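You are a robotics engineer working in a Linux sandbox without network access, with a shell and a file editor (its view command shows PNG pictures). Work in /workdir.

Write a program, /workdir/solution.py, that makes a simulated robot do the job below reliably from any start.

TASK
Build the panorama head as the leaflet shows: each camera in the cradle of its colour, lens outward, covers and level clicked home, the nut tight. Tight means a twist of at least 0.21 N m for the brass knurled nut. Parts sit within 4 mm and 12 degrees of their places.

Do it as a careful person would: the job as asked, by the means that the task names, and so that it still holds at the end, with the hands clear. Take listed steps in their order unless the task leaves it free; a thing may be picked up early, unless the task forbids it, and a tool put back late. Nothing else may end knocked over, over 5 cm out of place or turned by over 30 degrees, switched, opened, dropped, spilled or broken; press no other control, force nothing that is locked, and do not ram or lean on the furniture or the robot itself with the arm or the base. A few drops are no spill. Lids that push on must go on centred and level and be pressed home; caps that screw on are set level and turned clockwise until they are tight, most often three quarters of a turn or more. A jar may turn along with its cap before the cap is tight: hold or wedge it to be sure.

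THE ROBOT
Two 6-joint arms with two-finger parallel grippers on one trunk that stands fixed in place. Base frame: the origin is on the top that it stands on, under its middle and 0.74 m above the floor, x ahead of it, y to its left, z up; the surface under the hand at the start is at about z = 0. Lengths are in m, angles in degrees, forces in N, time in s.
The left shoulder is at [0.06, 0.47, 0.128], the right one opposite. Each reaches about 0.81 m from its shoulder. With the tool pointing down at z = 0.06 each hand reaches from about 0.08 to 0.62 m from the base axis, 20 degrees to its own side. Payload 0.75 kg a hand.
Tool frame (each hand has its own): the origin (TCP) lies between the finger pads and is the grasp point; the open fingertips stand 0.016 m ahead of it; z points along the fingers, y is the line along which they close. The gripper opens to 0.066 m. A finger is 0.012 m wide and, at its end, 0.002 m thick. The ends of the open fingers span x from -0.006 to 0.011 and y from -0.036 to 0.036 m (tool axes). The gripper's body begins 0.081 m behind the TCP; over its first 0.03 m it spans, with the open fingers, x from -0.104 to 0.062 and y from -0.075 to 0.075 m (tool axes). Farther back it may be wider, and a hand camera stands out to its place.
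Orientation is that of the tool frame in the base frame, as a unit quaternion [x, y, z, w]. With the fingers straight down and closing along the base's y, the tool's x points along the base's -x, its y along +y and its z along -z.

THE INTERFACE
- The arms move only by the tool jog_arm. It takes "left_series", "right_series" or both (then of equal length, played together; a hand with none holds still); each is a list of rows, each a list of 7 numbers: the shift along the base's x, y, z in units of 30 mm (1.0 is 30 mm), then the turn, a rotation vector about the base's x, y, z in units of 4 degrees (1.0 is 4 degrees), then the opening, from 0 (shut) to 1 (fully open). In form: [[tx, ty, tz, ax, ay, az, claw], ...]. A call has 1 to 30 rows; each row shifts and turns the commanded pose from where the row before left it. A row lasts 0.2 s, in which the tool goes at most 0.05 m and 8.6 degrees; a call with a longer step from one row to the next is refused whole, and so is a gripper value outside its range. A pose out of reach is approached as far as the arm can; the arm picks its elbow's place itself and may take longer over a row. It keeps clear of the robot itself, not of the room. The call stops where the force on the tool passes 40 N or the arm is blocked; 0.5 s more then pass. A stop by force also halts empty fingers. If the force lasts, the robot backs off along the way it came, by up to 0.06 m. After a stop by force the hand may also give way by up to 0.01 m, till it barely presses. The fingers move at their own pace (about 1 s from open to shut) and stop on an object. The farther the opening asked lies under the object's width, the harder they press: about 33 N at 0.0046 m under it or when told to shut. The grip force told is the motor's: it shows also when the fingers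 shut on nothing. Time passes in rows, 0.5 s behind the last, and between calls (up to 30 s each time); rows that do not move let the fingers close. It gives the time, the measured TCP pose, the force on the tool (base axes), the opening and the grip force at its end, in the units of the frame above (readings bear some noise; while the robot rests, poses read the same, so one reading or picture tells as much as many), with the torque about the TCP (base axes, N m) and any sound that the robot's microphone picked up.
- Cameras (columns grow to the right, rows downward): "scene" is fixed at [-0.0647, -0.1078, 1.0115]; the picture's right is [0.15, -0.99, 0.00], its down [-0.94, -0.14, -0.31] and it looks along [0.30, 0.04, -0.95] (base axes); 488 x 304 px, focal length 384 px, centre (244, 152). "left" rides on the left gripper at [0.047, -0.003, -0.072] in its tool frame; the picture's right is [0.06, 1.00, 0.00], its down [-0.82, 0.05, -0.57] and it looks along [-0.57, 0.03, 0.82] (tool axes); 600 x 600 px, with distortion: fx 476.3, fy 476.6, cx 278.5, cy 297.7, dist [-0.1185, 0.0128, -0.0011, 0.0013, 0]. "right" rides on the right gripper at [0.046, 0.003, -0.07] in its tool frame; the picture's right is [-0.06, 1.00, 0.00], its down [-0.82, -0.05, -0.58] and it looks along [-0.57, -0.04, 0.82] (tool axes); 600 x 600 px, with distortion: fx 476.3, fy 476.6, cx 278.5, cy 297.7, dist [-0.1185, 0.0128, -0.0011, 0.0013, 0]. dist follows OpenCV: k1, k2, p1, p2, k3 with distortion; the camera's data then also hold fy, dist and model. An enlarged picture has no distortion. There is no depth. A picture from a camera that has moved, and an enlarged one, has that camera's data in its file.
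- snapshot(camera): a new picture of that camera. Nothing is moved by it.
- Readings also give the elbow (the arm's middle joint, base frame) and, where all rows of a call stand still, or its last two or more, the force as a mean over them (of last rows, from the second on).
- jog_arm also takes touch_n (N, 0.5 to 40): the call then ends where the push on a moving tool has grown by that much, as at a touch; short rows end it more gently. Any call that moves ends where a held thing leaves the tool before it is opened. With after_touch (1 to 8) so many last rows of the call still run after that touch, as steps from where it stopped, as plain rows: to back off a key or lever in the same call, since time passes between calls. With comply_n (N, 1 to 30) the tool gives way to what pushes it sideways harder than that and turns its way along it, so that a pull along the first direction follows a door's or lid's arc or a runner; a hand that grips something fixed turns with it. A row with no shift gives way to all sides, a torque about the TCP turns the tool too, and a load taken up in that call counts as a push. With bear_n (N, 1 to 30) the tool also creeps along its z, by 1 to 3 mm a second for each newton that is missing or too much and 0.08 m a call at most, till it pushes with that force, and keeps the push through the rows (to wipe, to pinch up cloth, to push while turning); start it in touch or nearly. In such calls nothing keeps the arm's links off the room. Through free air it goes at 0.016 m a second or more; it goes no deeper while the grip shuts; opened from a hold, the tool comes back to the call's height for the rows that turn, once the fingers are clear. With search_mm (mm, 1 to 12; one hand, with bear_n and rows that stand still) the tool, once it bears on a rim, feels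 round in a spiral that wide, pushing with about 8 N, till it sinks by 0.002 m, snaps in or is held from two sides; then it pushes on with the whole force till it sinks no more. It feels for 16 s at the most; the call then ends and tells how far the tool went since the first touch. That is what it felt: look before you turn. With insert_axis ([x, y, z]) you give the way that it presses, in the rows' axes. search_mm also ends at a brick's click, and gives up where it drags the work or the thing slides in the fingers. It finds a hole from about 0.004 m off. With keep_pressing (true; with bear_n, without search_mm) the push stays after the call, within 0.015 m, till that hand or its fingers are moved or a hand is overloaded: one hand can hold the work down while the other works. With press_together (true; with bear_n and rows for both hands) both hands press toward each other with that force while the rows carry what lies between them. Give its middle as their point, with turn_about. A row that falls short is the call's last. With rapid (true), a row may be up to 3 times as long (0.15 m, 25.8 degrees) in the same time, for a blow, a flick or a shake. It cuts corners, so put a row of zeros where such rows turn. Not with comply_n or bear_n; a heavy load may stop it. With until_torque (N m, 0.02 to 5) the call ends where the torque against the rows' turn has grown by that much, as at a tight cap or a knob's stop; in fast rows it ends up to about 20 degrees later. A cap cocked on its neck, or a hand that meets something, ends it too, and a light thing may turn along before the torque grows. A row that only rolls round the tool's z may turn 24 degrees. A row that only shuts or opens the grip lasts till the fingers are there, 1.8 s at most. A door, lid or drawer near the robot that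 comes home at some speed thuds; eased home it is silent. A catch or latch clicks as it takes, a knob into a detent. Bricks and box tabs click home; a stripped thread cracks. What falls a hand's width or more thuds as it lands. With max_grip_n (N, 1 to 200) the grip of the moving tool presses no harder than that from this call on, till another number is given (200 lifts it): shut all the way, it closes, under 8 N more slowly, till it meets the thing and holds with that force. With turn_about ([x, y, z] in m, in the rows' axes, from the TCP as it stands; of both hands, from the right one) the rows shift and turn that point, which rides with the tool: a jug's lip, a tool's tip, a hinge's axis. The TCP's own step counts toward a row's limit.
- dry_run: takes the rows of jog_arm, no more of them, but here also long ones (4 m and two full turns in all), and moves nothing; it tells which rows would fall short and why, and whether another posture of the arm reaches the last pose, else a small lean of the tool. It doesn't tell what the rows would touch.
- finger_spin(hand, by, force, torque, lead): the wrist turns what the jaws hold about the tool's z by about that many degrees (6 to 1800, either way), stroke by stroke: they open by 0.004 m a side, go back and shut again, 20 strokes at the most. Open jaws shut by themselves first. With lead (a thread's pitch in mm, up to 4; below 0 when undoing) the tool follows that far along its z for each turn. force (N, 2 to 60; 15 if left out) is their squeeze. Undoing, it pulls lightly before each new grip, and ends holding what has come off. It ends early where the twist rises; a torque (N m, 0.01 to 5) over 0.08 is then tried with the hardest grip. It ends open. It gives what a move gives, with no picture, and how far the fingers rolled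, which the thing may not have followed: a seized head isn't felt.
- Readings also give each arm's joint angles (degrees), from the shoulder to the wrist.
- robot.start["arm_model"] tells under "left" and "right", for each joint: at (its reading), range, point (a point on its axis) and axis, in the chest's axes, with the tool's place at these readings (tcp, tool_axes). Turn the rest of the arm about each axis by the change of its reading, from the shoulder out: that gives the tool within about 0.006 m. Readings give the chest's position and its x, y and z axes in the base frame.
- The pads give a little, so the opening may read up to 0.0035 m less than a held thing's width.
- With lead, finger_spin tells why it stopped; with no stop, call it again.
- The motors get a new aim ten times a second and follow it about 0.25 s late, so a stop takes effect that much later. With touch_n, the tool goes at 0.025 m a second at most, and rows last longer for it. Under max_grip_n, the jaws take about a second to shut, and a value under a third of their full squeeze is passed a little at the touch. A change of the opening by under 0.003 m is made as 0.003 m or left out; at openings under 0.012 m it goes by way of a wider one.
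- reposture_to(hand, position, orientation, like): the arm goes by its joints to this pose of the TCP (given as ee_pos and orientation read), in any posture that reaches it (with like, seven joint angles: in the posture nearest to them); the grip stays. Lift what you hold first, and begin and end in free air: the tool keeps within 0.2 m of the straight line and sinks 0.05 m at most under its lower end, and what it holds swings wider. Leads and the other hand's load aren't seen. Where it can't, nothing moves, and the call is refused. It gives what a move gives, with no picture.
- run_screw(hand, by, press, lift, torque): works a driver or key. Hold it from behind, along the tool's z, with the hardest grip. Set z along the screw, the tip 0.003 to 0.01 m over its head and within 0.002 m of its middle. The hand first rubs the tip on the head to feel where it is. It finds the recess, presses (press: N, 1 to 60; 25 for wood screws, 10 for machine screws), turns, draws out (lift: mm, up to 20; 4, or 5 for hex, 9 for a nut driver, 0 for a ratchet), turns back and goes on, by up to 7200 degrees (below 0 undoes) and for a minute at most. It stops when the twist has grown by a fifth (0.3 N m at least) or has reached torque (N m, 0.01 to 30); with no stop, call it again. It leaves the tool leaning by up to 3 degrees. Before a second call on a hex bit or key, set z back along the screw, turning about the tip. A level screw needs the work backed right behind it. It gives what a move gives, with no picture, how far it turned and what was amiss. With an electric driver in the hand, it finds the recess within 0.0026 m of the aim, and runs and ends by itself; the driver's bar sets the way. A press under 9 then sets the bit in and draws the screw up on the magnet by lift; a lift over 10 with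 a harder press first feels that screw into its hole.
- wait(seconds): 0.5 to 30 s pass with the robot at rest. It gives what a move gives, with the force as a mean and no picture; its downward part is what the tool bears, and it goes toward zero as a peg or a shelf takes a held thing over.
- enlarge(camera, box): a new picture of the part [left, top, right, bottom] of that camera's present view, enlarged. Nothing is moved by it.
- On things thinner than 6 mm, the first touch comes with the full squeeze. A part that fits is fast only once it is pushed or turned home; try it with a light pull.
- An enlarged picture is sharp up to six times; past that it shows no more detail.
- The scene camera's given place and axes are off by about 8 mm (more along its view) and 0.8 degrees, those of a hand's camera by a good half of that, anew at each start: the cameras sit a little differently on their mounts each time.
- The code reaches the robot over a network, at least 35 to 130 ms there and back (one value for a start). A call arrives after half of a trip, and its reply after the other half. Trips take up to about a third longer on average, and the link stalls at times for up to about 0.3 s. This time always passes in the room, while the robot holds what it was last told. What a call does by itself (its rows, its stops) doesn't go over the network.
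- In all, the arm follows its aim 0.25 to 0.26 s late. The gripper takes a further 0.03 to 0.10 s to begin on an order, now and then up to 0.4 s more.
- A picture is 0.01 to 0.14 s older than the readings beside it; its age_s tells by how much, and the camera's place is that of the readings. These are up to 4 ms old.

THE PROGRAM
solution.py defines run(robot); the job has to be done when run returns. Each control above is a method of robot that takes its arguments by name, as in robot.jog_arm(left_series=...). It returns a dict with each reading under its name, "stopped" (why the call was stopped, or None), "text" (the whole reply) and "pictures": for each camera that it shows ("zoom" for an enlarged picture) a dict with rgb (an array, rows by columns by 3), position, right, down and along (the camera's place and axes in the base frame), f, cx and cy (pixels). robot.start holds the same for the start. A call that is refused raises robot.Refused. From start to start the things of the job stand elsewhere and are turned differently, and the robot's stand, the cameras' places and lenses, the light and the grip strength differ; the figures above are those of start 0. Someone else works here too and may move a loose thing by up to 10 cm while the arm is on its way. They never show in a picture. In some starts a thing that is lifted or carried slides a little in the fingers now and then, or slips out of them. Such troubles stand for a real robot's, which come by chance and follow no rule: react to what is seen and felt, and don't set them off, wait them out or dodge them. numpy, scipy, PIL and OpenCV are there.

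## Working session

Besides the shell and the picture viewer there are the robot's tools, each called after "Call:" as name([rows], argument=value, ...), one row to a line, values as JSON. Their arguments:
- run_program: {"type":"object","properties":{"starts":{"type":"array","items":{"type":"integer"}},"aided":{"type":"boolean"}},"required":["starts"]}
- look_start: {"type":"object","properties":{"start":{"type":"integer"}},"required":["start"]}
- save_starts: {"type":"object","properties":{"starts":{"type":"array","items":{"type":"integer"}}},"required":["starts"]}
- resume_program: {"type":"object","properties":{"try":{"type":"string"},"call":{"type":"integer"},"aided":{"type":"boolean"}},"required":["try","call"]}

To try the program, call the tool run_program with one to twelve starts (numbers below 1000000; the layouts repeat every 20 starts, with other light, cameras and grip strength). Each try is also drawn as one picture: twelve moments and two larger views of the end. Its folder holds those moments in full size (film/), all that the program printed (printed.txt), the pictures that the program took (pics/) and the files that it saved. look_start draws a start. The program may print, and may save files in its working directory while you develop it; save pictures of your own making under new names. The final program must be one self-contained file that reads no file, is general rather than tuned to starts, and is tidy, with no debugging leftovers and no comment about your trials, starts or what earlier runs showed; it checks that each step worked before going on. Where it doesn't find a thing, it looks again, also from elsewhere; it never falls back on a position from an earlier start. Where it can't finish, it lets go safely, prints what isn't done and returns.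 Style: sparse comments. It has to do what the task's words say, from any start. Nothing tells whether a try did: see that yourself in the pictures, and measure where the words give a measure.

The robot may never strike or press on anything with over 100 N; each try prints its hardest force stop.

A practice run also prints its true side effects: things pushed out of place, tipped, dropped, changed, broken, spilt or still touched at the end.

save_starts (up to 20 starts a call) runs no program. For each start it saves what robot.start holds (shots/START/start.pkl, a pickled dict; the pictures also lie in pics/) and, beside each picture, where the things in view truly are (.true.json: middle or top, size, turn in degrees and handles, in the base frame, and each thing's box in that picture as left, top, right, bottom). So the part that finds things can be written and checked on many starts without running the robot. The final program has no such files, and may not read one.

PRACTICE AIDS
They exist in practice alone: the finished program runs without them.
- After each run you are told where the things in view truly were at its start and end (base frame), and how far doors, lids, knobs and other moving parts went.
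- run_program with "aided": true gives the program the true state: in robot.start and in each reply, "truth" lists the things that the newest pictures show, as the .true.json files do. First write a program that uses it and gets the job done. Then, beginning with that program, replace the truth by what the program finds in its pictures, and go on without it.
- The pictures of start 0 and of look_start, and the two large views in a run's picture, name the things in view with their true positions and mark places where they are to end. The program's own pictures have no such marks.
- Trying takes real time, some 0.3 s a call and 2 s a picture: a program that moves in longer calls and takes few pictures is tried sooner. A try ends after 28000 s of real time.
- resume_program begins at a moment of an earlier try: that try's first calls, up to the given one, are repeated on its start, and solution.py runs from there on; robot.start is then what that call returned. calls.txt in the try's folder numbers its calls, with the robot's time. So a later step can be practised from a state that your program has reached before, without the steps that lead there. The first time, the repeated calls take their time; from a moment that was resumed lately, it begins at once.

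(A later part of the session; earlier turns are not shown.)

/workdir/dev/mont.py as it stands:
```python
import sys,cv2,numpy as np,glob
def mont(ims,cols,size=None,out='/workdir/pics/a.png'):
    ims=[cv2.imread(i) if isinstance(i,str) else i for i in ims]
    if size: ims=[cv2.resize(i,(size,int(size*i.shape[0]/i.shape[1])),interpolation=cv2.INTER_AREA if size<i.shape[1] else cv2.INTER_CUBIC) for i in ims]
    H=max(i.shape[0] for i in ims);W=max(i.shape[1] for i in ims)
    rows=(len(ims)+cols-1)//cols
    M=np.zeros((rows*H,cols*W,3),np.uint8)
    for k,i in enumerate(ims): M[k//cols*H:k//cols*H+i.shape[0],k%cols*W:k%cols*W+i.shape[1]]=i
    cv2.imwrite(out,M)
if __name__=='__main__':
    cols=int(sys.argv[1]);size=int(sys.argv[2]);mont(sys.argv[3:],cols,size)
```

```bash
cd /workdir/dev; cat a_geom.py b_mesh.py c_shapes.py d_fit.py
```

```text
"""Builds the panorama head with two arms, guided by the hand cameras."""
import math
from dataclasses import dataclass, field

import cv2
import numpy as np

MM = 1e-3
DEG = math.pi / 180
EX, EY, EZ = np.eye(3)


# ---------------------------------------------------------------- geometry

def unit(v):
    v = np.asarray(v, float)
    return v / (np.linalg.norm(v, axis=-1, keepdims=True) + 1e-15)


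def norm(v):
    return float(np.linalg.norm(v))


def rot(v):
    return cv2.Rodrigues(np.asarray(v, float))[0]


def rotvec(R):
    w = np.array([R[2, 1] - R[1, 2], R[0, 2] - R[2, 0], R[1, 0] - R[0, 1]]) / 2
    s, c = norm(w), (np.trace(R[:3, :3]) - 1) / 2
    if s < 1e-6:
        return w if c > 0 else cv2.Rodrigues(np.array(R[:3, :3]))[0].ravel()
    return w * math.atan2(s, c) / s


def rx(a):
    c, s = math.cos(a), math.sin(a)
    return np.array([[1, 0, 0], [0, c, -s], [0, s, c]])


def ry(a):
    c, s = math.cos(a), math.sin(a)
    return np.array([[c, 0, s], [0, 1, 0], [-s, 0, c]])


def rz(a):
    c, s = math.cos(a), math.sin(a)
    return np.array([[c, -s, 0], [s, c, 0], [0, 0, 1]])


def pose(p=(0, 0, 0), R=None):
    T = np.eye(4)
    T[:3, 3] = p
    if R is not None:
        T[:3, :3] = R
    return T


def inv(T):
    return pose(-T[:3, :3].T @ T[:3, 3], T[:3, :3].T)


def apply(T, points):
    return np.asarray(points) @ T[:3, :3].T + T[:3, 3]


def shifted(T, d):
    return pose(T[:3, 3] + d, T[:3, :3])


def nudged(T, step):
    """T shifted by step[:3] and turned about its own origin by step[3:], in base axes."""
    return pose(T[:3, 3] + step[:3], rot(step[3:]) @ T[:3, :3])


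def gap(A, B):
    """The step that nudges A to B."""
    return np.r_[B[:3, 3] - A[:3, 3], rotvec(B[:3, :3] @ A[:3, :3].T)]


def tilt_of(T):
    return math.acos(min(1.0, max(-1.0, T[2, 2])))


def wrap(a):
    return (a + math.pi) % (2 * math.pi) - math.pi


def from_quat(q):
    x, y, z, w = unit(q)
    return rot(unit([x, y, z]) * 2 * math.atan2(norm([x, y, z]), w))


def pointing(heading, lean=0.0):
    """Tool axes for fingers that point down and lean toward heading; the camera is behind."""
    return rz(heading) @ ry(math.pi - lean)


# -------------------------------------------------------------- kinematics

UPPER_ARM = np.array([0.0596, 0.0, 0.3])
FOREARM = 0.3
HAND = 0.1998
JOINT_LOW = np.array([-168, -97, 14, -168, -98, -168]) * DEG
JOINT_HIGH = np.array([168, 63, 170, 168, 118, 168]) * DEG


def forward(shoulder, q):
    """Tool pose, joint points and joint axes."""
    R0 = rz(q[0])
    R1 = R0 @ ry(q[1])
    R2 = R1 @ ry(q[2])
    R3 = R2 @ rz(q[3])
    R4 = R3 @ ry(q[4])
    elbow = shoulder + R1 @ UPPER_ARM
    wrist = elbow + R2[:, 2] * FOREARM
    points = np.array([shoulder, shoulder, elbow, wrist, wrist, wrist])
    axes = np.array([EZ, R0[:, 1], R0[:, 1], R2[:, 2], R3[:, 1], R4[:, 2]])
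    return pose(wrist + R4[:, 2] * HAND, R4 @ rz(q[5])), points, axes


def jacobian(shoulder, q):
    T, points, axes = forward(shoulder, q)
    return np.hstack([np.cross(axes, T[:3, 3] - points), axes]).T


def inverse(shoulder, T):
    """Joint angles with the elbow up and the wrist bent down; None when too far."""
    w = T[:3, 3] - T[:3, 2] * HAND - shoulder
    upper, bend = norm(UPPER_ARM), math.atan2(UPPER_ARM[0], UPPER_ARM[2])
    c = (w @ w - upper ** 2 - FOREARM ** 2) / (2 * upper * FOREARM)
    if abs(c) > 1:
        return None
    knee = math.acos(c)
    q0 = math.atan2(w[1], w[0])
    q1 = (math.atan2(math.hypot(w[0], w[1]), w[2]) - bend
          - math.atan2(FOREARM * math.sin(knee), upper + FOREARM * c))
    q2 = knee + bend
    M = (rz(q0) @ ry(q1 + q2)).T @ T[:3, :3]
    return np.array([q0, q1, q2, math.atan2(M[1, 2], M[0, 2]),
                     math.atan2(math.hypot(M[0, 2], M[1, 2]), M[2, 2]), math.atan2(M[2, 1], -M[2, 0])])


# ------------------------------------------------------------------ meshes

PAINTS = ("red", "green", "blue", "yellow", "orange", "brass", "lime", "black", "white", "steel",
          "finger", "tray", "ground")
PAINT = {name: i for i, name in enumerate(PAINTS)}


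def oblong(length, width, radius, z, steps=3):
    """A ring of points: a rectangle with rounded corners, in mm."""
    a = (np.arange(4)[:, None] + np.linspace(0, 1, steps + 1)) * math.pi / 2
    x = np.array([1, -1, -1, 1])[:, None] * (length / 2 - radius) + radius * np.cos(a)
    y = np.array([1, 1, -1, -1])[:, None] * (width / 2 - radius) + radius * np.sin(a)
    return np.c_[x.ravel(), y.ravel(), np.full(x.size, z)]


def circle(diameter, z, count=32, phase=0.0):
    a = phase + np.arange(count) * 2 * math.pi / count
    radius = diameter / 2 * (1 + (1 - math.cos(math.pi / count)) * 2 / 3 * (count > 8))
    return np.c_[radius * np.cos(a), radius * np.sin(a), np.full(count, z)]


def hexagon(across_flats, z):
    return circle(across_flats / math.cos(30 * DEG), z, 6)


def loft(rings, paint, at=None, hollow=False):
    """Skins rings that run up the outside and on over the top; paint may be one per band."""
    rings = np.array(rings, float) * MM
    count, n = rings.shape[:2]
    paints = [paint] * count if isinstance(paint, str) else list(paint)
    verts, tris, labels = list(rings.reshape(-1, 3)), [], []
    for i in range(count if hollow else count - 1):
        for j in range(n):
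            a, b = i * n + j, i * n + (j + 1) % n
            c, d = (i + 1) % count * n + (j + 1) % n, (i + 1) % count * n + j
            tris += [(a, b, c), (a, c, d)]
            labels += [PAINT[paints[i]]] * 2
    if not hollow:
        verts += [rings[0].mean(0), rings[-1].mean(0)]
        for j in range(n):
            top = (count - 1) * n
            tris += [(count * n, (j + 1) % n, j), (count * n + 1, top + j, top + (j + 1) % n)]
            labels += [PAINT[paints[0]], PAINT[paints[-1]]]
    verts = np.array(verts)
    return verts if at is None else apply(at, verts), np.array(tris), np.array(labels)


class Mesh:
    """Closed solids with the edges that can show in a picture."""

    def __init__(self, *solids):
        starts = np.cumsum([0] + [len(s[0]) for s in solids])
        self.verts = np.vstack([s[0] for s in solids])
        self.tris = np.vstack([s[1] + k for s, k in zip(solids, starts)])
        self.labels = np.concatenate([s[2] for s in solids])
        a, b, c = (self.verts[self.tris[:, k]] for k in range(3))
        self.normals = unit(np.cross(b - a, c - a))
        self.levels = (self.normals * a).sum(1)
        owner = {(t[k], t[(k + 1) % 3]): i for i, t in enumerate(self.tris.tolist()) for k in range(3)}
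        edges = np.array([(u, v, i, owner[v, u]) for (u, v), i in owner.items() if u < v])
        bend = (self.normals[edges[:, 2]] * self.normals[edges[:, 3]]).sum(1)
        painted = self.labels[edges[:, 2]] != self.labels[edges[:, 3]]
        keep = (bend < 0.9999) | painted
        self.edges, self.painted, self.sharp = edges[keep], painted[keep], bend[keep] < 0.5
        self.centre = (self.verts.min(0) + self.verts.max(0)) / 2
        self.radius = float(np.linalg.norm(self.verts - self.centre, axis=1).max())


# ------------------------------------------------------------------ shapes

DECK = 12 * MM
CRADLE_TOP = 25 * MM
POST_TOP = 104 * MM
CRADLES = {colour: pose(R=rz(k * 120 * DEG)) @ pose([0, -52 * MM, DECK])
           for k, colour in enumerate(("red", "green", "blue"))}
SOCKET = pose(rz(-30 * DEG) @ [66 * MM, 0, DECK])


def head_mesh():
    turned = pose(R=rz(30 * DEG))
    solids = [loft([circle(174, 0.3, 72), circle(174, 12, 72)], "steel"),
              loft([hexagon(13, 12), hexagon(13, 83.8), hexagon(8, 87)], "steel", turned),
              loft([circle(7.8, 87, 16), circle(7.8, 101, 16), circle(5, 102.5, 16)], "steel")]
    for colour, at in CRADLES.items():
        solids.append(loft([oblong(67, 35, 3.2, 0), oblong(67, 35, 3.2, 12.3), oblong(65.8, 33.8, 2.6, 12.9),
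                            oblong(62.5, 30.5, 2.9, 12.9), oblong(59.6, 27.6, 1.4, 11.45),
                            oblong(59.6, 27.6, 1.4, 0)], colour, at, hollow=True))
    bore = [circle(d, z, 24, 7.5 * DEG) for d, z in ((25.2, 7), (23.2, 6), (23.2, 0))]
    solids.append(loft([oblong(31, 31, 6, 0, 5), oblong(31, 31, 6, 6.4, 5), oblong(29.8, 29.8, 5.4, 7, 5)] + bore,
                       "black", SOCKET, hollow=True))
    return Mesh(*solids)


HEAD = head_mesh()


# --------------------------------------------------------- contour fitting

# Log chroma (red over green, blue over green) of each paint, and its spread along and across.
CHROMA = {"red": (1.15, -0.02), "green": (-0.66, -0.60), "blue": (-0.48, 0.58), "yellow": (0.19, -1.15),
          "orange": (0.70, -1.15), "brass": (0.30, -0.95), "lime": (-0.40, -1.15)}


class View:
    """A picture without distortion; at is the camera's pose as the robot reads it."""

    def __init__(self, picture, gains=(1, 1, 1)):
        self.rgb = picture["rgb"].astype(np.float32) * np.array(gains, np.float32)
        self.f, self.c = picture["f"], np.array([picture["cx"], picture["cy"]]) - 0.5
        self.size = np.array(self.rgb.shape[1::-1])
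        u, _, vt = np.linalg.svd(np.array([picture["right"], picture["down"], picture["along"]]).T)
        self.at = pose(picture["position"], u @ vt)
        self.light = float(np.percentile(self.rgb[::6, ::6].mean(2), 80))

    def project(self, X):
        return X[..., :2] / np.maximum(X[..., 2:], 1e-4) * self.f + self.c

    def rays(self, uv):
        uv = np.atleast_2d(uv)
        return np.c_[(uv - self.c) / self.f, np.ones(len(uv))]

    def inside(self, uv, margin=0):
        return ((uv > margin) & (uv < self.size - 1 - margin)).all(-1)

    def sample(self, uv):
        uv = uv.astype(np.float32)
        return cv2.remap(self.rgb, uv[..., 0], uv[..., 1], cv2.INTER_LINEAR, borderMode=cv2.BORDER_REPLICATE)


def likeness(rgb, paint, light):
    """How well colours go with a paint, from 0 to 1."""
    logs = np.log(rgb + 10.0)
    u, v = logs[..., 0] - logs[..., 1], logs[..., 2] - logs[..., 1]
    shade = rgb.mean(-1) / light
    if paint in CHROMA:
        a, b = CHROMA[paint]
        along = (u * a + v * b) / (a * a + b * b)
        across = (u * b - v * a) / math.hypot(a, b)
        hue = np.arctan2(across, np.maximum(along * math.hypot(a, b), 0) + 0.15)
        return np.clip((along - 0.3) / 0.25, 0, 1) * np.exp(-(hue / 0.33) ** 4)
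    grey = np.exp(-((u * u + v * v) / 0.3 ** 2) ** 2)
    if paint in ("black", "finger"):
        return np.exp(-((u * u + v * v) / 0.4 ** 2) ** 2) * np.clip((0.55 - shade) / 0.2, 0, 1)
    return grey * np.clip((shade - 0.15) / 0.2, 0, 1) if paint == "white" else 0.3 + 0.7 * grey


class Backdrop:
    """The front faces of bodies (mesh, pose in the camera's frame), for casting rays."""

    def __init__(self, bodies):
        self.groups = []
        for mesh, T in bodies:
            front = mesh.normals @ inv(T)[:3, 3] > mesh.levels + 1e-9
            a, b, c = apply(T, mesh.verts)[mesh.tris[front]].transpose(1, 0, 2)
            planes = np.array([np.cross(b, c), np.cross(c, a), np.cross(a, b)])
            planes /= (planes[0] * a).sum(1)[:, None]
            self.groups.append((apply(T, mesh.centre), mesh.radius, planes, mesh.labels[front]))

    def cast(self, rays):
        """Depth, paint and body of the first hit along each ray."""
        nearness = np.zeros(len(rays))
        paint, body = np.full(len(rays), PAINT["ground"]), np.full(len(rays), -1)
        ways = unit(rays)
        for k, (centre, radius, planes, labels) in enumerate(self.groups):
            rows = np.flatnonzero(centre @ centre - (ways @ centre) ** 2 < radius ** 2)
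            if len(rows) and len(labels):
                r = rays[rows]
                hits = np.minimum(np.minimum(r @ planes[0].T, r @ planes[1].T), r @ planes[2].T) >= 0
                i, j = np.nonzero(hits)
                near = (r[i] * planes[:, j].sum(0)).sum(1)
                order = np.argsort(near)
                order = order[near[order] > nearness[rows[i[order]]]]
                i, j = rows[i[order]], j[order]
                nearness[i], paint[i], body[i] = near[order], labels[j], k
        return 1 / np.maximum(nearness, 1e-3), paint, body


@dataclass
class Contour:
    edge: np.ndarray
    share: np.ndarray
    points: np.ndarray
    uv: np.ndarray
    normal: np.ndarray
    inner: np.ndarray
    outer: np.ndarray


def contour(view, mesh, T, backdrop, count):
    """Points on the visible outlines and paint borders of a body, with the paints on both sides."""
    front = mesh.normals @ inv(T)[:3, 3] > mesh.levels
    first, second = front[mesh.edges[:, 2]], front[mesh.edges[:, 3]]
    X = apply(T, mesh.verts)
    shown = (first != second) | (first & second & mesh.painted)
    shown &= (X[mesh.edges[:, 0], 2] > 0.015) & (X[mesh.edges[:, 1], 2] > 0.015)
    ids = np.flatnonzero(shown)
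    a, b = view.project(X[mesh.edges[ids, 0]]), view.project(X[mesh.edges[ids, 1]])
    seen = ((np.maximum(a, b) > 0) & (np.minimum(a, b) < view.size)).all(1)
    ids, a, b = ids[seen], a[seen], b[seen]
    length = np.linalg.norm(b - a, axis=1)
    ends = np.cumsum(length)
    total = ends[-1] if len(ends) else 0.0
    along = np.arange(0.5, total, max(3.0, total / count))
    k = np.searchsorted(ends, along)
    share, edge = 1 - (ends[k] - along) / length[k], ids[k]
    points = (mesh.verts[mesh.edges[edge, 0]] * (1 - share[:, None])
              + mesh.verts[mesh.edges[edge, 1]] * share[:, None])
    X = apply(T, points)
    uv = view.project(X)
    normal = unit(b[k] - a[k])[:, ::-1] * [-1, 1] * np.where(first[edge], 1, -1)[:, None]
    inner = mesh.labels[np.where(first[edge], mesh.edges[edge, 2], mesh.edges[edge, 3])]
    depth, paint, _ = backdrop.cast(view.rays(np.vstack([uv + 2.5 * normal, uv - 1.5 * normal])))
    n = len(uv)
    outer, free = paint[:n], depth[:n] - X[:, 2]
    slack = 1.0 * MM + 8 * X[:, 2] / view.f
    keep = view.inside(uv, 4) & (free > -slack) & (depth[n:] > X[:, 2] - 2 * slack) & (paint[n:] == inner)
    keep &= (outer != inner) | (free > 1.5 * slack)
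    keep &= (outer != PAINT["finger"]) | ((inner != PAINT["black"]) & (free > 0))
    return Contour(*(v[keep] for v in (edge, share, points, uv, normal, inner, outer)))


def edge_scores(view, c, reach):
    """For each point, how likely its border lies at each offset along the normal, and that offset."""
    stride = max(1.0, reach / 16)
    half = int(math.ceil(reach / stride))
    offsets = np.arange(-half - 4, half + 5) * stride
    line = c.uv[:, None] + offsets[:, None] * c.normal[:, None]
    side = (c.normal[:, ::-1] * [-1, 1])[:, None]
    rgb = sum(view.sample(line + side * t) for t in (-2, -1, 0, 1, 2)) / 5
    rgb = (rgb[:, :-2] + 2 * rgb[:, 1:-1] + rgb[:, 2:]) / 4
    slope = np.linalg.norm(rgb[:, 2:] - rgb[:, :-2], axis=2)
    before, here, after = slope[:, 1:-3], slope[:, 2:-2], slope[:, 3:-1]
    peak = (here >= before) & (here > after)
    fine = np.clip(0.5 * (after - before) / np.maximum(2 * here - before - after, 1e-3), -0.5, 0.5)
    within, beyond = (rgb[:, :-6] + rgb[:, 1:-5]) / 2, (rgb[:, 6:] + rgb[:, 5:-1]) / 2
    contrast = np.linalg.norm(within - beyond, axis=2) / (np.minimum(within, beyond).mean(2) + 25)
    score = peak * contrast ** 2 / (contrast ** 2 + 0.2 ** 2) * here / (here + 4)
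    for inner, outer in set(zip(c.inner.tolist(), c.outer.tolist())):
        rows = (c.inner == inner) & (c.outer == outer)
        a, b = PAINTS[inner], PAINTS[outer]
        score[rows] *= 0.03 + 0.97 * likeness(within[rows], a, view.light)
        if a != b and a not in ("white", "steel"):
            score[rows] *= 1 - 0.92 * likeness(beyond[rows], a, view.light)
        if a != b and (b in CHROMA or b == "black"):
            score[rows] *= 0.1 + 0.9 * likeness(beyond[rows], b, view.light)
            score[rows] *= 1 - 0.7 * likeness(within[rows], b, view.light)
    score *= view.inside(line[:, 4:-4], 2)
    return score, offsets[4:-4] + fine * stride


def pixel_rows(view, X, normal, origin):
    """How far points move along their normals, in pixels, as a body shifts and turns about origin."""
    g = np.c_[normal, -(normal * X[:, :2]).sum(1) / X[:, 2]] * (view.f / X[:, 2:])
    return np.hstack([g, np.cross(X - origin, g)])


@dataclass
class Fit:
    """A pose in the camera's frame, what the picture alone tells of it, and the share of outline found."""
    T: np.ndarray
    information: np.ndarray
    pull: np.ndarray
    found: float
    points: int


def fit_pose(view, members, T, prior, others=(), reaches=(16, 8, 4, 3), count=500, start=None):
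    """Fits a rigid group of (mesh, offset) to the picture; T and prior are the pose's belief."""
    belief, T = T, T if start is None else start
    H, pull, found, n = np.zeros((6, 6)), np.zeros(6), 0.0, 0
    for reach in reaches:
        bodies = [(mesh, T @ offset) for mesh, offset in members]
        backdrop = Backdrop(bodies + list(others))
        whole = sum(mesh.radius for mesh, _ in members)
        parts = [contour(view, mesh, at, backdrop, count * mesh.radius / whole) for mesh, at in bodies]
        for part, (_, offset) in zip(parts, members):
            part.points = apply(offset, part.points)
        c = Contour(*(np.concatenate(v) for v in zip(*(vars(p).values() for p in parts))))
        n = len(c.uv)
        if n < 8:
            return Fit(T, np.zeros((6, 6)), np.zeros(6), 0.0, n)
        score, offsets = edge_scores(view, c, reach)
        rows = np.arange(n)
        for spread in reach * np.array([0.7, 0.5, 0.35, 0.25]):
            X = apply(T, c.points)
            misses = offsets - ((view.project(X) - c.uv) * c.normal).sum(1)[:, None]
            weights = score / (1 + (misses / spread) ** 2) ** 2
            best = weights.argmax(1)
            miss, weight = misses[rows, best], weights[rows, best]
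            J = pixel_rows(view, X, c.normal, T[:3, 3])
            noise = (0.4 + 0.2 * spread + 0.06 * MM * view.f / X[:, 2]) * math.sqrt(max(1, n / 40))
            weighted = J.T * (weight / noise ** 2)
            H, pull = weighted @ J, weighted @ miss
            step = np.linalg.solve(H + prior, pull + prior @ gap(T, belief))
            T, pull = nudged(T, step), pull - H @ step
        close = np.abs(miss - J @ step) < 1.3 + 0.15 * MM * view.f / X[:, 2]
        found = float(np.mean(close & (score[rows, best] > 0.12)))
    return Fit(T, H, pull, found, n)
```

```bash
cd /workdir/dev; cat e_arm.py f_find.py lib.py dbg.py shapefit.py
```

```text
# -------------------------------------------------------------------- arms

OPENING = 0.066
WHOLE = (0, 0, 600, 600)


class Setback(Exception):
    """A step did not work."""


class Calibration:
    """Where a hand truly is: joint zeros, sag, the stand of the arm and the camera's mount."""

    SPREAD = np.r_[np.array([2, 1.5, 1.5, 3, 2, 3]) * DEG, np.array([0.1, 0.3, 0.4, 0.4]) * DEG,
                   [4 * MM] * 3, [0.5 * DEG] * 2, [4.5 * MM] * 3, [0.5 * DEG] * 3]

    def __init__(self, shoulder, mount):
        self.shoulder, self.drawn_mount = shoulder, mount
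        self.values = np.zeros(len(self.SPREAD))

    def weights(self, q):
        T, points, axes = forward(self.shoulder, q)
        loads = (((points[1] + points[2]) / 2, 7.8), (0.4 * points[2] + 0.6 * points[3], 7.4),
                 (points[3] + 0.085 * T[:3, 2], 8.3))
        return np.array([sum(load * (axes[j, 1] * (c[0] - points[j, 0]) - axes[j, 0] * (c[1] - points[j, 1]))
                             for c, load in loads[min(j - 1, 2):]) for j in range(1, 5)])

    def bend(self, q):
        return self.values[:6] + np.r_[0, self.values[6:10] * self.weights(q), 0]

    @property
    def stand(self):
        return pose(self.shoulder + self.values[10:13], rot(np.r_[self.values[13:15], 0])) @ pose(-self.shoulder)

    @property
    def mount(self):
        return pose(self.values[15:18], rot(self.values[18:21])) @ self.drawn_mount

    def tool(self, q):
        return self.stand @ forward(self.shoulder, q + self.bend(q))[0]

    def joints(self, T):
        true = inverse(self.shoulder, inv(self.stand) @ T)
        if true is None:
            return None
        q = true - self.bend(true - self.values[:6])
        q[5] = wrap(q[5])
        return q

    def slopes(self, q, point):
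        """How the camera's frame shifts at a point and turns, per value, in base axes."""
        T, points, axes = forward(self.shoulder, q + self.bend(q))
        turns = np.vstack([axes, axes[1:5] * self.weights(q)[:, None], np.zeros((3, 3)), [EX, EY],
                           np.zeros((3, 3)), T[:3, :3].T])
        centres = np.vstack([points, points[1:5], [self.shoulder] * 5, [T[:3, 3]] * 6])
        shifts = np.cross(turns, point - centres)
        shifts[10:13], shifts[15:18] = np.eye(3), T[:3, :3].T
        return np.hstack([shifts, turns]).T


class Arm:
    """Moves one arm in true coordinates, taking up the friction band of its joints."""

    def __init__(self, robot, name):
        self.robot, self.name = robot, name
        self.side = 1 if name == "left" else -1
        start = robot.start
        self.shoulder = np.array(start["arm_model"][name]["point"][1]) + start["chest position"]
        self.take(start)
        self.lens = start["pictures"][name]
        self.model = Calibration(self.shoulder, inv(self.read) @ View(self.lens).at)
        self.gains = np.ones(3)
        self.play = np.zeros(6)
        self.claw = 1.0

    def take(self, reply):
        self.reply = reply
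        self.read = pose(reply[self.name + "_ee_pos"], from_quat(reply[self.name + "_orientation"]))
        q = inverse(self.shoulder, self.read)
        if q is None:
            q = np.radians(np.delete(reply[self.name + "_joint angles"], 2))
            q[[0, 3, 5]] *= -self.side
        self.q = q
        self.opening = reply[self.name + "_opening"]
        self.force = np.array(reply[self.name + "_ft_force"])

    @property
    def T(self):
        return self.model.tool(self.q)

    def solve(self, T, least_bend=24 * DEG):
        q = self.model.joints(T)
        if q is None or (q < JOINT_LOW).any() or (q > JOINT_HIGH).any() or q[2] < least_bend or q[4] < 12 * DEG:
            return None
        return q

    def band(self, q):
        reach = norm(forward(self.shoulder, q)[1][3, :2] - self.shoulder[:2])
        return np.array([0.14, 0.4 + 1.65 * reach, 0.45, 0.17, 0.27, 0.15]) * DEG

    def jog(self, rows, **options):
        self.take(self.robot.jog_arm(**{self.name + "_series": rows}, **options))
        return self.reply

    def row(self, step):
        return [*map(float, step[:3] / 0.03), *map(float, step[3:] / (4 * DEG)), self.claw]

    def follow(self, path, rest=0, **options):
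        """Goes through joint angles, a row for each; tells why it was stopped, if it was."""
        q, play = self.q, self.play
        aims = [q + play]
        for goal in path:
            band = self.band(goal)
            play = np.clip(play + (goal - q) * band / (0.06 * DEG), -band, band)
            q = goal
            step = gap(forward(self.shoulder, aims[-1])[0], forward(self.shoulder, q + play)[0])
            parts = int(max(norm(step[:3]) / 0.046, norm(step[3:]) / (8 * DEG))) + 1
            aims += list(np.linspace(aims[-1], q + play, parts + 1)[1:])
        poses = [forward(self.shoulder, aim)[0] for aim in aims]
        rows = [self.row(gap(a, b)) for a, b in zip(poses, poses[1:])] + [self.row(np.zeros(6))] * rest
        for first in range(0, len(rows), 30):
            stopped = self.jog(rows[first:first + 30], **options)["stopped"]
            if stopped:
                self.play = np.zeros(6)
                return stopped
        band = self.band(self.q)
        self.play = np.clip(aims[-1] - self.q, -band, band)
        return None

    def sweep(self, goal, pace=0.04):
        """Joint angles for an eased move straight through joint space."""
        step = gap(forward(self.shoulder, self.q)[0], forward(self.shoulder, goal)[0])
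        rows = int(1.3 * max(norm(step[:3]) / pace, np.abs(goal - self.q).max() / (pace * 200 * DEG))) + 2
        t = np.arange(1, rows + 1) / rows
        return self.q + np.outer(t - 0.6 * np.sin(2 * math.pi * t) / (2 * math.pi), goal - self.q)

    def line(self, goal, pace=0.015, **options):
        start = self.T
        step = gap(start, goal)
        rows = int(max(norm(step[:3]) / pace, norm(step[3:]) / (pace * 300 * DEG))) + 1
        path = [self.model.joints(nudged(start, step * (k + 1) / rows)) for k in range(rows)]
        if any(q is None for q in path):
            raise Setback("a pose is out of reach")
        path = np.array(path)
        path[:, 5] = self.q[5] + wrap(path[:, 5] - self.q[5])
        return self.follow(path, **options)

    def correct(self, goal, point, gain=1.0, loose=1.0):
        """One small move that brings a point of the tool toward its goal, sparing the sticky joints."""
        T = self.T
        error = np.r_[apply(goal, point) - apply(T, point), gap(T, goal)[3:]]
        _, points, axes = forward(self.shoulder, self.q)
        J = np.hstack([np.cross(axes, apply(T, point) - points), axes]).T
        scale = 1 / np.array([0.25 * MM, 0.25 * MM, 0.7 * MM * loose, 0.35 * DEG, 0.35 * DEG, 0.3 * DEG])
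        J = J * scale[:, None]
        cost = 1 / (np.array([2, 0.6, 1, 1.5, 1.5, 2]) * DEG) ** 2
        dq = np.linalg.solve(J.T @ J + np.diag(cost), J.T @ (error * scale))
        still = (np.abs(dq) < np.array([0, 0.1, 0.08, 0.05, 0.05, 0.1]) * DEG)
        dq = np.linalg.solve(J.T @ J + np.diag(cost + 1e12 * still), J.T @ (error * scale))
        return self.follow([self.q + gain * dq])

    def settle(self, goal, point=np.zeros(3), within=0.5 * MM, height=1.0 * MM, angle=0.7 * DEG, tries=8):
        """Repeats small moves until a point of the tool is at its goal."""
        for attempt in range(tries + 1):
            off, turn = apply(self.T, point) - apply(goal, point), gap(goal, self.T)[3:]
            if norm(off[:2]) < within and abs(off[2]) < height and norm(turn) < angle:
                return True
            if attempt == tries or self.correct(goal, point, 1.0 if attempt == 0 else 0.7):
                break
        return False

    def grip(self, width, force=None):
        self.claw = float(np.clip(width / OPENING, 0, 1))
        self.jog([self.row(np.zeros(6))] * 2, **({} if force is None else {"max_grip_n": force}))

    def pixels(self, points):
        """Where points show in the camera's plain picture, lens distortion included."""
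        X = apply(inv(self.T @ self.model.mount), points)
        xy = np.clip(X[:, :2] / np.maximum(X[:, 2:], 1e-3), -0.9, 0.9)
        r2 = (xy ** 2).sum(1, keepdims=True)
        k = self.lens.get("dist", (0, 0))
        return xy * (1 + k[0] * r2 + k[1] * r2 ** 2) * self.lens["f"] + [self.lens["cx"], self.lens["cy"]]

    def look(self, points=None, margin=25, least=150):
        """An undistorted picture, enlarged round the points; its pose is the calibrated one."""
        box = WHOLE
        if points is not None:
            uv = self.pixels(points)
            low, high = np.clip(uv.min(0) - margin, 0, 600), np.clip(uv.max(0) + margin, 0, 600)
            size = min(600, max(least, *(high - low)))
            corner = np.clip((low + high - size) / 2, 0, 600 - size)
            box = (*corner, *(corner + size))
        reply = self.robot.enlarge(camera=self.name, box=[int(round(v)) for v in box])
        view = View(reply["pictures"]["zoom"], self.gains)
        q = inverse(self.shoulder, view.at @ inv(self.model.drawn_mount))
        if q is not None:
            self.q = q
        view.q, view.tool, view.opening = self.q, self.T, self.opening
        view.at = view.tool @ self.model.mount
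        return view


def viewpoint(target, distance, R, offset=0.3):
    """The tool pose, turned as R, from which the camera has the target clear of the fingers."""
    ray = unit([-offset, 0, 1])
    return pose(target - R @ (np.array([0.0465, 0, -0.071]) + ray * distance), R)


def turned_by(R):
    out = np.zeros((6, 6))
    out[:3, :3] = out[3:, 3:] = R[:3, :3]
    return out


def spread(shift, turn):
    """A pose's covariance from standard deviations, one or three for each of shift and turn."""
    return np.diag(np.r_[np.ones(3) * shift, np.ones(3) * turn] ** 2)


class Survey:
    """Fits the head's place and both arms' calibrations to sightings of the head."""

    def __init__(self, arms, head):
        self.arms, self.head, self.sightings = arms, head, []
        self.size = len(Calibration.SPREAD)
        self.prior = np.r_[[0.05, 0.05, 20 * DEG], Calibration.SPREAD, Calibration.SPREAD] ** -2
        self.covariance = np.diag(1 / self.prior)

    def expect(self, arm, q):
        """The head's pose in the camera's frame, and its slopes by all unknowns."""
        camera = arm.model.tool(q) @ arm.model.mount
        J = np.zeros((6, len(self.prior)))
        J[[0, 1, 5], [0, 1, 2]] = 1
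        first = 3 + self.arms.index(arm) * self.size
        J[:, first:first + self.size] = -arm.model.slopes(q, self.head[:3, 3])
        return inv(camera) @ self.head, turned_by(camera).T @ J

    def add(self, arm, q, fit):
        self.sightings.append((arm, q, fit))
        noise = spread(0.2 * MM, 0.06 * DEG)
        for _ in range(3):
            values = np.r_[0, 0, 0, self.arms[0].model.values, self.arms[1].model.values]
            H, pull = np.diag(self.prior), -self.prior * values
            for owner, angles, seen in self.sightings:
                T, J = self.expect(owner, angles)
                soften = np.linalg.inv(np.eye(6) + seen.information @ noise)
                W, miss = soften @ seen.information, gap(T, seen.T)
                trust = 1.0 if len(self.sightings) < 4 or seen is fit else 1 / (1 + miss @ W @ miss / 40)
                H += trust * J.T @ W @ J
                pull += trust * J.T @ (W @ miss + soften @ seen.pull)
            self.covariance = np.linalg.inv(H)
            step = self.covariance @ pull
            self.head = nudged(self.head, np.r_[step[:2], 0, 0, 0, step[2]])
            for k, owner in enumerate(self.arms):
                owner.model.values = owner.model.values + step[3 + k * self.size:3 + (k + 1) * self.size]


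# --------------------------------------------------------------- searching

def plan_grid(x_range, y_range, z, step):
    x, y = np.meshgrid(np.arange(*x_range, step), np.arange(*y_range, step), indexing="ij")
    return np.dstack([x, y, np.full_like(x, z)])


def resample(view, points):
    """The picture's colours at points of the room, and which of these it shows."""
    X = apply(inv(view.at), points)
    uv = view.project(X)
    return view.sample(uv), view.inside(uv, 1) & (X[..., 2] > 0.01)


def find_head(view):
    """The likeliest pose of the head in a picture, by the three coloured frames, and its score."""
    step = 2.5 * MM
    grid = plan_grid((0.05, 0.62), (-0.3, 0.3), 0.02, step)
    rgb, shown = resample(view, grid)
    maps = {colour: cv2.dilate((likeness(rgb, colour, view.light) * shown).astype(np.float32), np.ones((3, 3)))
            for colour in CRADLES}
    best = (-1.0, None)
    for yaw in np.arange(0, 360, 6) * DEG:
        scores = []
        for colour, at in CRADLES.items():
            rim, hole = np.zeros((2, 71, 71), np.float32)
            for image, ring, width in ((rim, oblong(63, 31, 2, 0), 1), (hole, oblong(44, 8, 2, 0), -1)):
                corners = apply(pose(R=rz(yaw)) @ at, ring * MM)[:, 1::-1] / step + 35
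                cv2.drawContours(image, [np.round(corners).astype(np.int32)], 0, 1.0, width)
            scores.append(cv2.filter2D(maps[colour], -1, rim / rim.sum() - 0.5 * hole / hole.sum()))
        total = np.mean(scores, 0) * 0.6 + np.min(scores, 0) * 0.4
        i, j = np.unravel_index(total.argmax(), total.shape)
        if total[i, j] > best[0]:
            best = (float(total[i, j]), pose([*grid[i, j, :2], 0], rz(yaw)))
    return best[1], best[0]
import sys,pickle,time,os,json,glob
sys.path.insert(0,'/workdir/dev')
from mont import mont
for f in ('a_geom','b_mesh','c_shapes','d_fit','e_arm','f_find','g_plan','h_job','dbg'):
    if os.path.exists(f'/workdir/dev/{f}.py'): exec(compile(open(f'/workdir/dev/{f}.py').read(),f,'exec'))
np.set_printoptions(precision=2,suppress=True,linewidth=170)
S={'left':np.array([0.06,0.47,0.128]),'right':np.array([0.06,-0.47,0.128])}
def show(ims,cols,size=None): mont([i[...,::-1] for i in ims],cols,size)
def draw(view,bodies,others=(),count=900,scale=1,img=None,col=(255,255,0)):
    im=np.clip(view.rgb*(170/max(view.light,60)),0,255).astype(np.uint8) if img is None else img
    if img is None and scale!=1: im=cv2.resize(im,None,fx=scale,fy=scale,interpolation=cv2.INTER_CUBIC)
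    im=np.ascontiguousarray(im)
    bd=Backdrop(list(bodies)+list(others))
    for m,T in bodies:
        c=contour(view,m,T,bd,count)
        for u in c.uv: cv2.circle(im,tuple(np.round(((u+0.5)*scale-0.5)*16).astype(int)),14,col,-1,cv2.LINE_AA,4)
    return im
def info6(pos,ang): return np.diag(1/np.r_[np.ones(3)*pos,np.ones(3)*ang]**2)
from lib import *
def shapefit(make,P,free,items,reaches,count=900,sig=3.0,poseprior=None,verbose=True):
    """items: dicts with view, T (cam frame), optional others, prior/belief."""
    P=dict(P);P0=dict(P)
    for reach in reaches:
        m=make(P);dV=[]
        for k in free:
            Q=dict(P);Q[k]+=0.01;dV.append((make(Q).verts-m.verts)/0.01)
        dV=np.array(dV);data=[]
        for it in items:
            v,T=it['view'],it['T'];c=contour(v,m,T,Backdrop([(m,T)]+list(it.get('others',[]))),count)
            if len(c.uv)<10: continue
            sc,off=edge_scores(v,c,reach*it.get('k',1));X=apply(T,c.points);J=pixel_rows(v,X,c.normal,T[:3,3])
            dP=dV[:,m.edges[c.edge,0]]*(1-c.share)[:,None]+dV[:,m.edges[c.edge,1]]*c.share[:,None]
            Js=np.einsum('knj,nj->nk',dP@T[:3,:3].T,J[:,:3])
            data.append((it,sc,off,J,Js,np.zeros(6)))
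        ds=np.zeros(len(free));base=np.array([P[k]-P0[k] for k in free])
        for spread in reach*np.array([.7,.5,.35,.25,.2]):
            A=np.eye(len(free))/sig**2;b=-(base+ds)/sig**2;back=[];fd=[]
            for it,sc,off,J,Js,dp in data:
                sp=spread*it.get('k',1)
                ms=off-(J@dp+Js@ds)[:,None];w=sc/(1+(ms/sp)**2)**2;bi=w.argmax(1);r=np.arange(len(bi));miss=ms[r,bi];ww=w[r,bi]/(0.5+0.3*sp)**2/10
                pr=it.get('prior',np.diag(1/np.r_[[0.03]*3,[0.2]*3]**2))
                Hp=(J.T*ww)@J+pr;Hps=(J.T*ww)@Js;gp=(J.T*ww)@miss-pr@(dp-gap(it['T'],it.get('belief',it['T'])));Hi=np.linalg.inv(Hp)
                A+=(Js.T*ww)@Js-Hps.T@Hi@Hps;b+=(Js.T*ww)@miss-Hps.T@Hi@gp;back.append((Hi,Hps,gp))
                it['found']=np.mean((abs(miss)<1.2*it.get('k',1))&(sc[r,bi]>.12));fd.append(it['found'])
            st=np.linalg.solve(A,b);ds+=st
            for d,(Hi,Hps,gp) in zip(data,back): d[5][:]+=Hi@(gp-Hps@st)
        for k,d in zip(free,ds): P[k]+=d
        for d in data: d[0]['T']=nudged(d[0]['T'],d[5])
        if verbose: print(reach,'found %.2f'%np.mean(fd),end='; ')
    sd=np.sqrt(np.diag(np.linalg.inv(A)))
    print();print(' '.join(f'{k}={P[k]:.2f}({s:.2f})' for k,s in zip(free,sd)))
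    return P
```

```bash
cd /workdir/dev; cat c1.py h1.py mont.py last.sh; ls ../start0/pics; sed -n 1,45p ../all_truth.txt
```

```text
from lib import *
from h1 import truthpose
class FakeRobot:
    def __init__(s,st): s.start=st
def arms_for(s):
    r=FakeRobot(pickle.load(open(f'shots/{s}/start.pkl','rb')));return [Arm(r,'left'),Arm(r,'right')]
if __name__=='__main__':
  for s in (10,1):
    arms=arms_for(s);L=pickle.load(open(f'runs/005_start{s}/log.pkl','rb'))[2:];sv=None;TH=truthpose(L[0])
    for n,l in enumerate(L):
        arm=arms[l['cam']=='right'];v=View(l['pic']);q=inverse(arm.shoulder,v.at@inv(arm.model.drawn_mount));v.at=arm.model.tool(q)@arm.model.mount
        k=n%26
        if k<3:
            t=time.time();H,sc=find_head(v);print('find %.2f %.1fs'%(sc,time.time()-t),end=' ')
            if sv is None: sv=Survey(arms,H)
        T,J=sv.expect(arm,q);cov=J@sv.covariance@J.T
        f=fit_pose(v,[(HEAD,np.eye(4))],T if k>=3 else inv(v.at)@H,np.linalg.inv(spread(.02,5*DEG)),reaches=(30,16,8,4,3),count=700)
        g=gap(T,f.T)
        if k<12 or k>23: print(k,'found %.2f'%f.found,g[:3]/MM,g[3:]/DEG,'sd',np.sqrt(np.diag(cov))[:3]/MM)
        if f.found>0.7 and k<8: sv.add(arm,q,f)
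    print(gap(TH,sv.head)/[MM,MM,MM,DEG,DEG,DEG])
    for a in arms: print(a.model.values[15:18]/MM,np.sqrt(np.diag(sv.covariance))[18:21]/MM)
    break
from lib import *
HP=dict(ph=0,D=176,t=8,ch=0.8,R=48,L=66,W=34,rc=3,h=10,l=60,w=28,ri=1.0,co=0.6,ci=1.0,SR=68,SW=30,Sr=6,Sh=8,Sd=23,Sc=0.6,Sci=0.6,hx=12,hz=86,hz2=89,hx2=8,td=8,tz=104,tc=0.8)
def head(p):
    p=type('P',(),p)
    s=[loft([circle(p.D-2*p.ch,0,72),circle(p.D,p.ch,72),circle(p.D,p.t-p.ch,72),circle(p.D-2*p.ch,p.t,72)],'steel'),
       loft([hexagon(p.hx,p.t),hexagon(p.hx,p.hz),hexagon(p.hx2,p.hz2)],"steel",pose(R=rz(p.ph*DEG))),
       loft([circle(p.td,p.hz2,16),circle(p.td,p.tz-p.tc,16),circle(p.td-2*p.tc,p.tz,16)],'steel')]
    for k,c in enumerate(('red','green','blue')):
        at=pose(R=rz(k*120*DEG))@pose([0,-p.R*MM,p.t*MM])
        s.append(loft([oblong(p.L,p.W,p.rc,0),oblong(p.L,p.W,p.rc,p.h-p.co),oblong(p.L-2*p.co,p.W-2*p.co,p.rc-p.co,p.h),oblong(p.l+2*p.ci,p.w+2*p.ci,p.ri+p.ci,p.h),oblong(p.l,p.w,p.ri,p.h-p.ci),oblong(p.l,p.w,p.ri,0)],c,at,True))
    at=pose(R=rz(-30*DEG))@pose([p.SR*MM,0,p.t*MM],rz(30*DEG))
    def cir(d,z): return circle(d,z,24,7.5*DEG)
    s.append(loft([oblong(p.SW,p.SW,p.Sr,0,5),oblong(p.SW,p.SW,p.Sr,p.Sh-p.Sc,5),oblong(p.SW-2*p.Sc,p.SW-2*p.Sc,p.Sr-p.Sc,p.Sh,5),cir(p.Sd+2*p.Sci,p.Sh),cir(p.Sd,p.Sh-p.Sci),cir(p.Sd,0)],'black',at,True))
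    return Mesh(*s)
def truthpose(l,name='round steel head'):
    t=[t for t in l['truth'] if t['name']==name][0]
    return pose([t['centre'][0],t['centre'][1],t['foot_top_z'][0]],rz(t['yaw']*DEG))
def coarse(v,m,T):
    # align by colour blob centres
    got=[];want=[]
    for k,c in enumerate(('red','green','blue')):
        X=apply(T,rz(k*120*DEG)@[0,-0.048,0.014]);uv=v.project(X)
        mask=(likeness(v.rgb,c,v.light)>0.5).astype(np.uint8)
        n,lab,st,cen=cv2.connectedComponentsWithStats(cv2.morphologyEx(mask,cv2.MORPH_CLOSE,np.ones((7,7))))
        best=None
        for i in range(1,n):
            if st[i,4]<600 or st[i,0]<2 or st[i,1]<2 or st[i,0]+st[i,2]>597 or st[i,1]+st[i,3]>597: continue
            cc=st[i,:2]+st[i,2:4]/2
            if best is None or norm(cc-uv)<norm(best-uv): best=cc
        if best is not None and norm(best-uv)<130: got.append(unit(v.rays(best))[0]);want.append(unit(X))
    if got:
        w=np.median([np.cross(a,b) for a,b in zip(want,got)],0); T=pose(R=rot(w))@T
    return T
if __name__=='__main__':
    m=head(HP);out=[];ims=[]
    for run in ('005_start10','005_start1'):
        L=pickle.load(open(f'runs/{run}/log.pkl','rb'))
        for l in L[2:]:
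            v=View(l['pic']);TH=truthpose(l);T0=inv(v.at)@TH
            T=coarse(v,m,T0);t=time.time()
            f=fit_pose(v,[(m,np.eye(4))],T,info6(0.02,5*DEG),reaches=(40,30,20,12,8,4,3),count=900)
            print('%.2f'%f.found,end=' ')
            out.append(dict(run=run,l=l,T=f.T,found=f.found))
            if len(ims)<4: ims.append(draw(v,[(m,f.T)]))
    print(time.time()-t)
    pickle.dump(out,open('dev/headfits.pkl','wb'));show(ims,2)
import sys,cv2,numpy as np,glob
def mont(ims,cols,size=None,out='/workdir/pics/a.png'):
    ims=[cv2.imread(i) if isinstance(i,str) else i for i in ims]
    if size: ims=[cv2.resize(i,(size,int(size*i.shape[0]/i.shape[1])),interpolation=cv2.INTER_AREA if size<i.shape[1] else cv2.INTER_CUBIC) for i in ims]
    H=max(i.shape[0] for i in ims);W=max(i.shape[1] for i in ims)
    rows=(len(ims)+cols-1)//cols
    M=np.zeros((rows*H,cols*W,3),np.uint8)
    for k,i in enumerate(ims): M[k//cols*H:k//cols*H+i.shape[0],k%cols*W:k%cols*W+i.shape[1]]=i
    cv2.imwrite(out,M)
if __name__=='__main__':
    cols=int(sys.argv[1]);size=int(sys.argv[2]);mont(sys.argv[3:],cols,size)
ls -d /workdir/runs/*_start$1 | tail -1
000_left.json
000_left.png
000_right.json
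000_right.png
000_scene.json
000_scene.png
START 0
   round steel head           [0.318, -0.05, 0.052] [0.176, 0.176, 0.104] -90.0 0 [0.0, 0.104] 
   red mini camera            [0.23, 0.255, 0.026] [0.058, 0.032, 0.044] -147.0 0 [0.004, 0.048] 
   yellow power cell          [0.363, 0.132, 0.021] [0.032, 0.011, 0.034] 60.0 0 [0.004, 0.038] 
   green mini camera          [0.252, 0.177, 0.026] [0.058, 0.032, 0.044] 15.0 0 [0.004, 0.048] 
   yellow power cell          [0.422, 0.051, 0.006] [0.032, 0.011, 0.034] 16.0 90 [0.0, 0.011] 
   blue mini camera           [0.409, 0.252, 0.026] [0.058, 0.032, 0.044] -6.0 0 [0.004, 0.048] 
   yellow power cell          [0.437, 0.122, 0.021] [0.032, 0.011, 0.034] -90.0 0 [0.004, 0.038] 
   silver spacer tube         [0.365, -0.192, 0.033] [0.028, 0.027, 0.058] -92.0 0 [0.004, 0.062] 
   orange three-armed clamp   [0.375, -0.278, 0.013] [0.116, 0.102, 0.018] -88.0 0 [0.004, 0.022] 
   black cell cover           [0.203, -0.207, 0.011] [0.042, 0.021, 0.013] 4.0 0 [0.004, 0.017] 
   black cell cover           [0.133, -0.241, 0.007] [0.042, 0.021, 0.013] -102.0 0 [0.0, 0.013] 
   black cell cover           [0.19, -0.273, 0.011] [0.042, 0.021, 0.013] 100.0 0 [0.004, 0.017] 
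   brass knurled nut          [0.326, -0.407, 0.008] [0.03, 0.03, 0.016] -33.0 0 [0.0, 0.016] 
   white bubble level         [0.257, -0.274, 0.015] [0.022, 0.022, 0.022] -142.0 0 [0.004, 0.026] 
   green clamp parts tray     [0.309, -0.279, 0.005] [0.21, 0.27, 0.009] -88.0 0 [0.0, 0.009] 
   green camera tray          [0.318, 0.185, 0.007] [0.21, 0.27, 0.014] -90.0 0 [0.0, 0.014] 
START 1
   round steel head           [0.318, 0.0, 0.052] [0.176, 0.176, 0.104] -90.0 0 [0.0, 0.104] 
   red mini camera            [0.204, 0.217, 0.026] [0.058, 0.032, 0.044] -69.0 0 [0.004, 0.048] 
   yellow power cell          [0.31, 0.248, 0.021] [0.032, 0.011, 0.034] 118.0 0 [0.004, 0.038] 
   green mini camera          [0.463, 0.282, 0.022] [0.058, 0.032, 0.044] -82.0 0 [0.0, 0.044] 
   yellow power cell          [0.226, 0.144, 0.015] [0.032, 0.011, 0.034] -57.0 70 [0.004, 0.026] 
   blue mini camera           [0.36, 0.28, 0.026] [0.058, 0.032, 0.044] 69.0 0 [0.004, 0.048] 
   yellow power cell          [0.275, 0.233, 0.021] [0.032, 0.011, 0.034] 99.0 0 [0.004, 0.038] 
   silver spacer tube         [0.298, -0.164, 0.033] [0.028, 0.027, 0.058] -63.0 0 [0.004, 0.062] 
   orange three-armed clamp   [0.384, -0.235, 0.013] [0.116, 0.102, 0.018] -90.0 0 [0.004, 0.022] 
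   black cell cover           [0.273, -0.225, 0.011] [0.042, 0.021, 0.013] -156.0 0 [0.004, 0.017] 
   black cell cover           [0.011, -0.24, 0.007] [0.042, 0.021, 0.013] 71.0 0 [0.0, 0.013] 
   black cell cover           [0.111, -0.236, 0.007] [0.042, 0.021, 0.013] -125.0 0 [0.0, 0.013] 
   brass knurled nut          [0.301, -0.306, 0.012] [0.03, 0.03, 0.016] -69.0 0 [0.004, 0.02] 
   white bubble level         [0.238, -0.118, 0.011] [0.022, 0.022, 0.022] -133.0 0 [0.0, 0.022] 
   green camera tray          [0.317, 0.235, 0.007] [0.21, 0.27, 0.014] -78.0 0 [0.0, 0.014] 
   green clamp parts tray     [0.318, -0.235, 0.005] [0.21, 0.27, 0.009] -90.0 0 [0.0, 0.009] 
START 2
   round steel head           [0.368, 0.0, 0.052] [0.176, 0.176, 0.104] -90.0 0 [0.0, 0.104] 
   red mini camera            [0.282, 0.198, 0.026] [0.058, 0.032, 0.044] 77.0 0 [0.004, 0.048] 
   yellow power cell          [0.345, 0.163, 0.021] [0.032, 0.011, 0.034] 42.0 0 [0.004, 0.038] 
   green mini camera          [0.401, 0.244, 0.026] [0.058, 0.032, 0.044] -23.0 0 [0.004, 0.048] 
   yellow power cell          [0.278, 0.324, 0.021] [0.032, 0.011, 0.034] 4.0 0 [0.004, 0.038] 
   blue mini camera           [0.467, 0.263, 0.026] [0.058, 0.032, 0.044] -92.0 0 [0.004, 0.048] 
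   yellow power cell          [0.414, 0.304, 0.021] [0.032, 0.011, 0.034] -80.0 0 [0.004, 0.038] 
   silver spacer tube         [0.338, -0.169, 0.033] [0.028, 0.027, 0.058] -90.0 0 [0.004, 0.062] 
   orange three-armed clamp   [0.445, -0.193, 0.013] [0.116, 0.102, 0.018] 7.0 0 [0.004, 0.022] 
   black cell cover           [0.291, -0.164, 0.011] [0.042, 0.021, 0.013] 51.0 0 [0.004, 0.017] 
```

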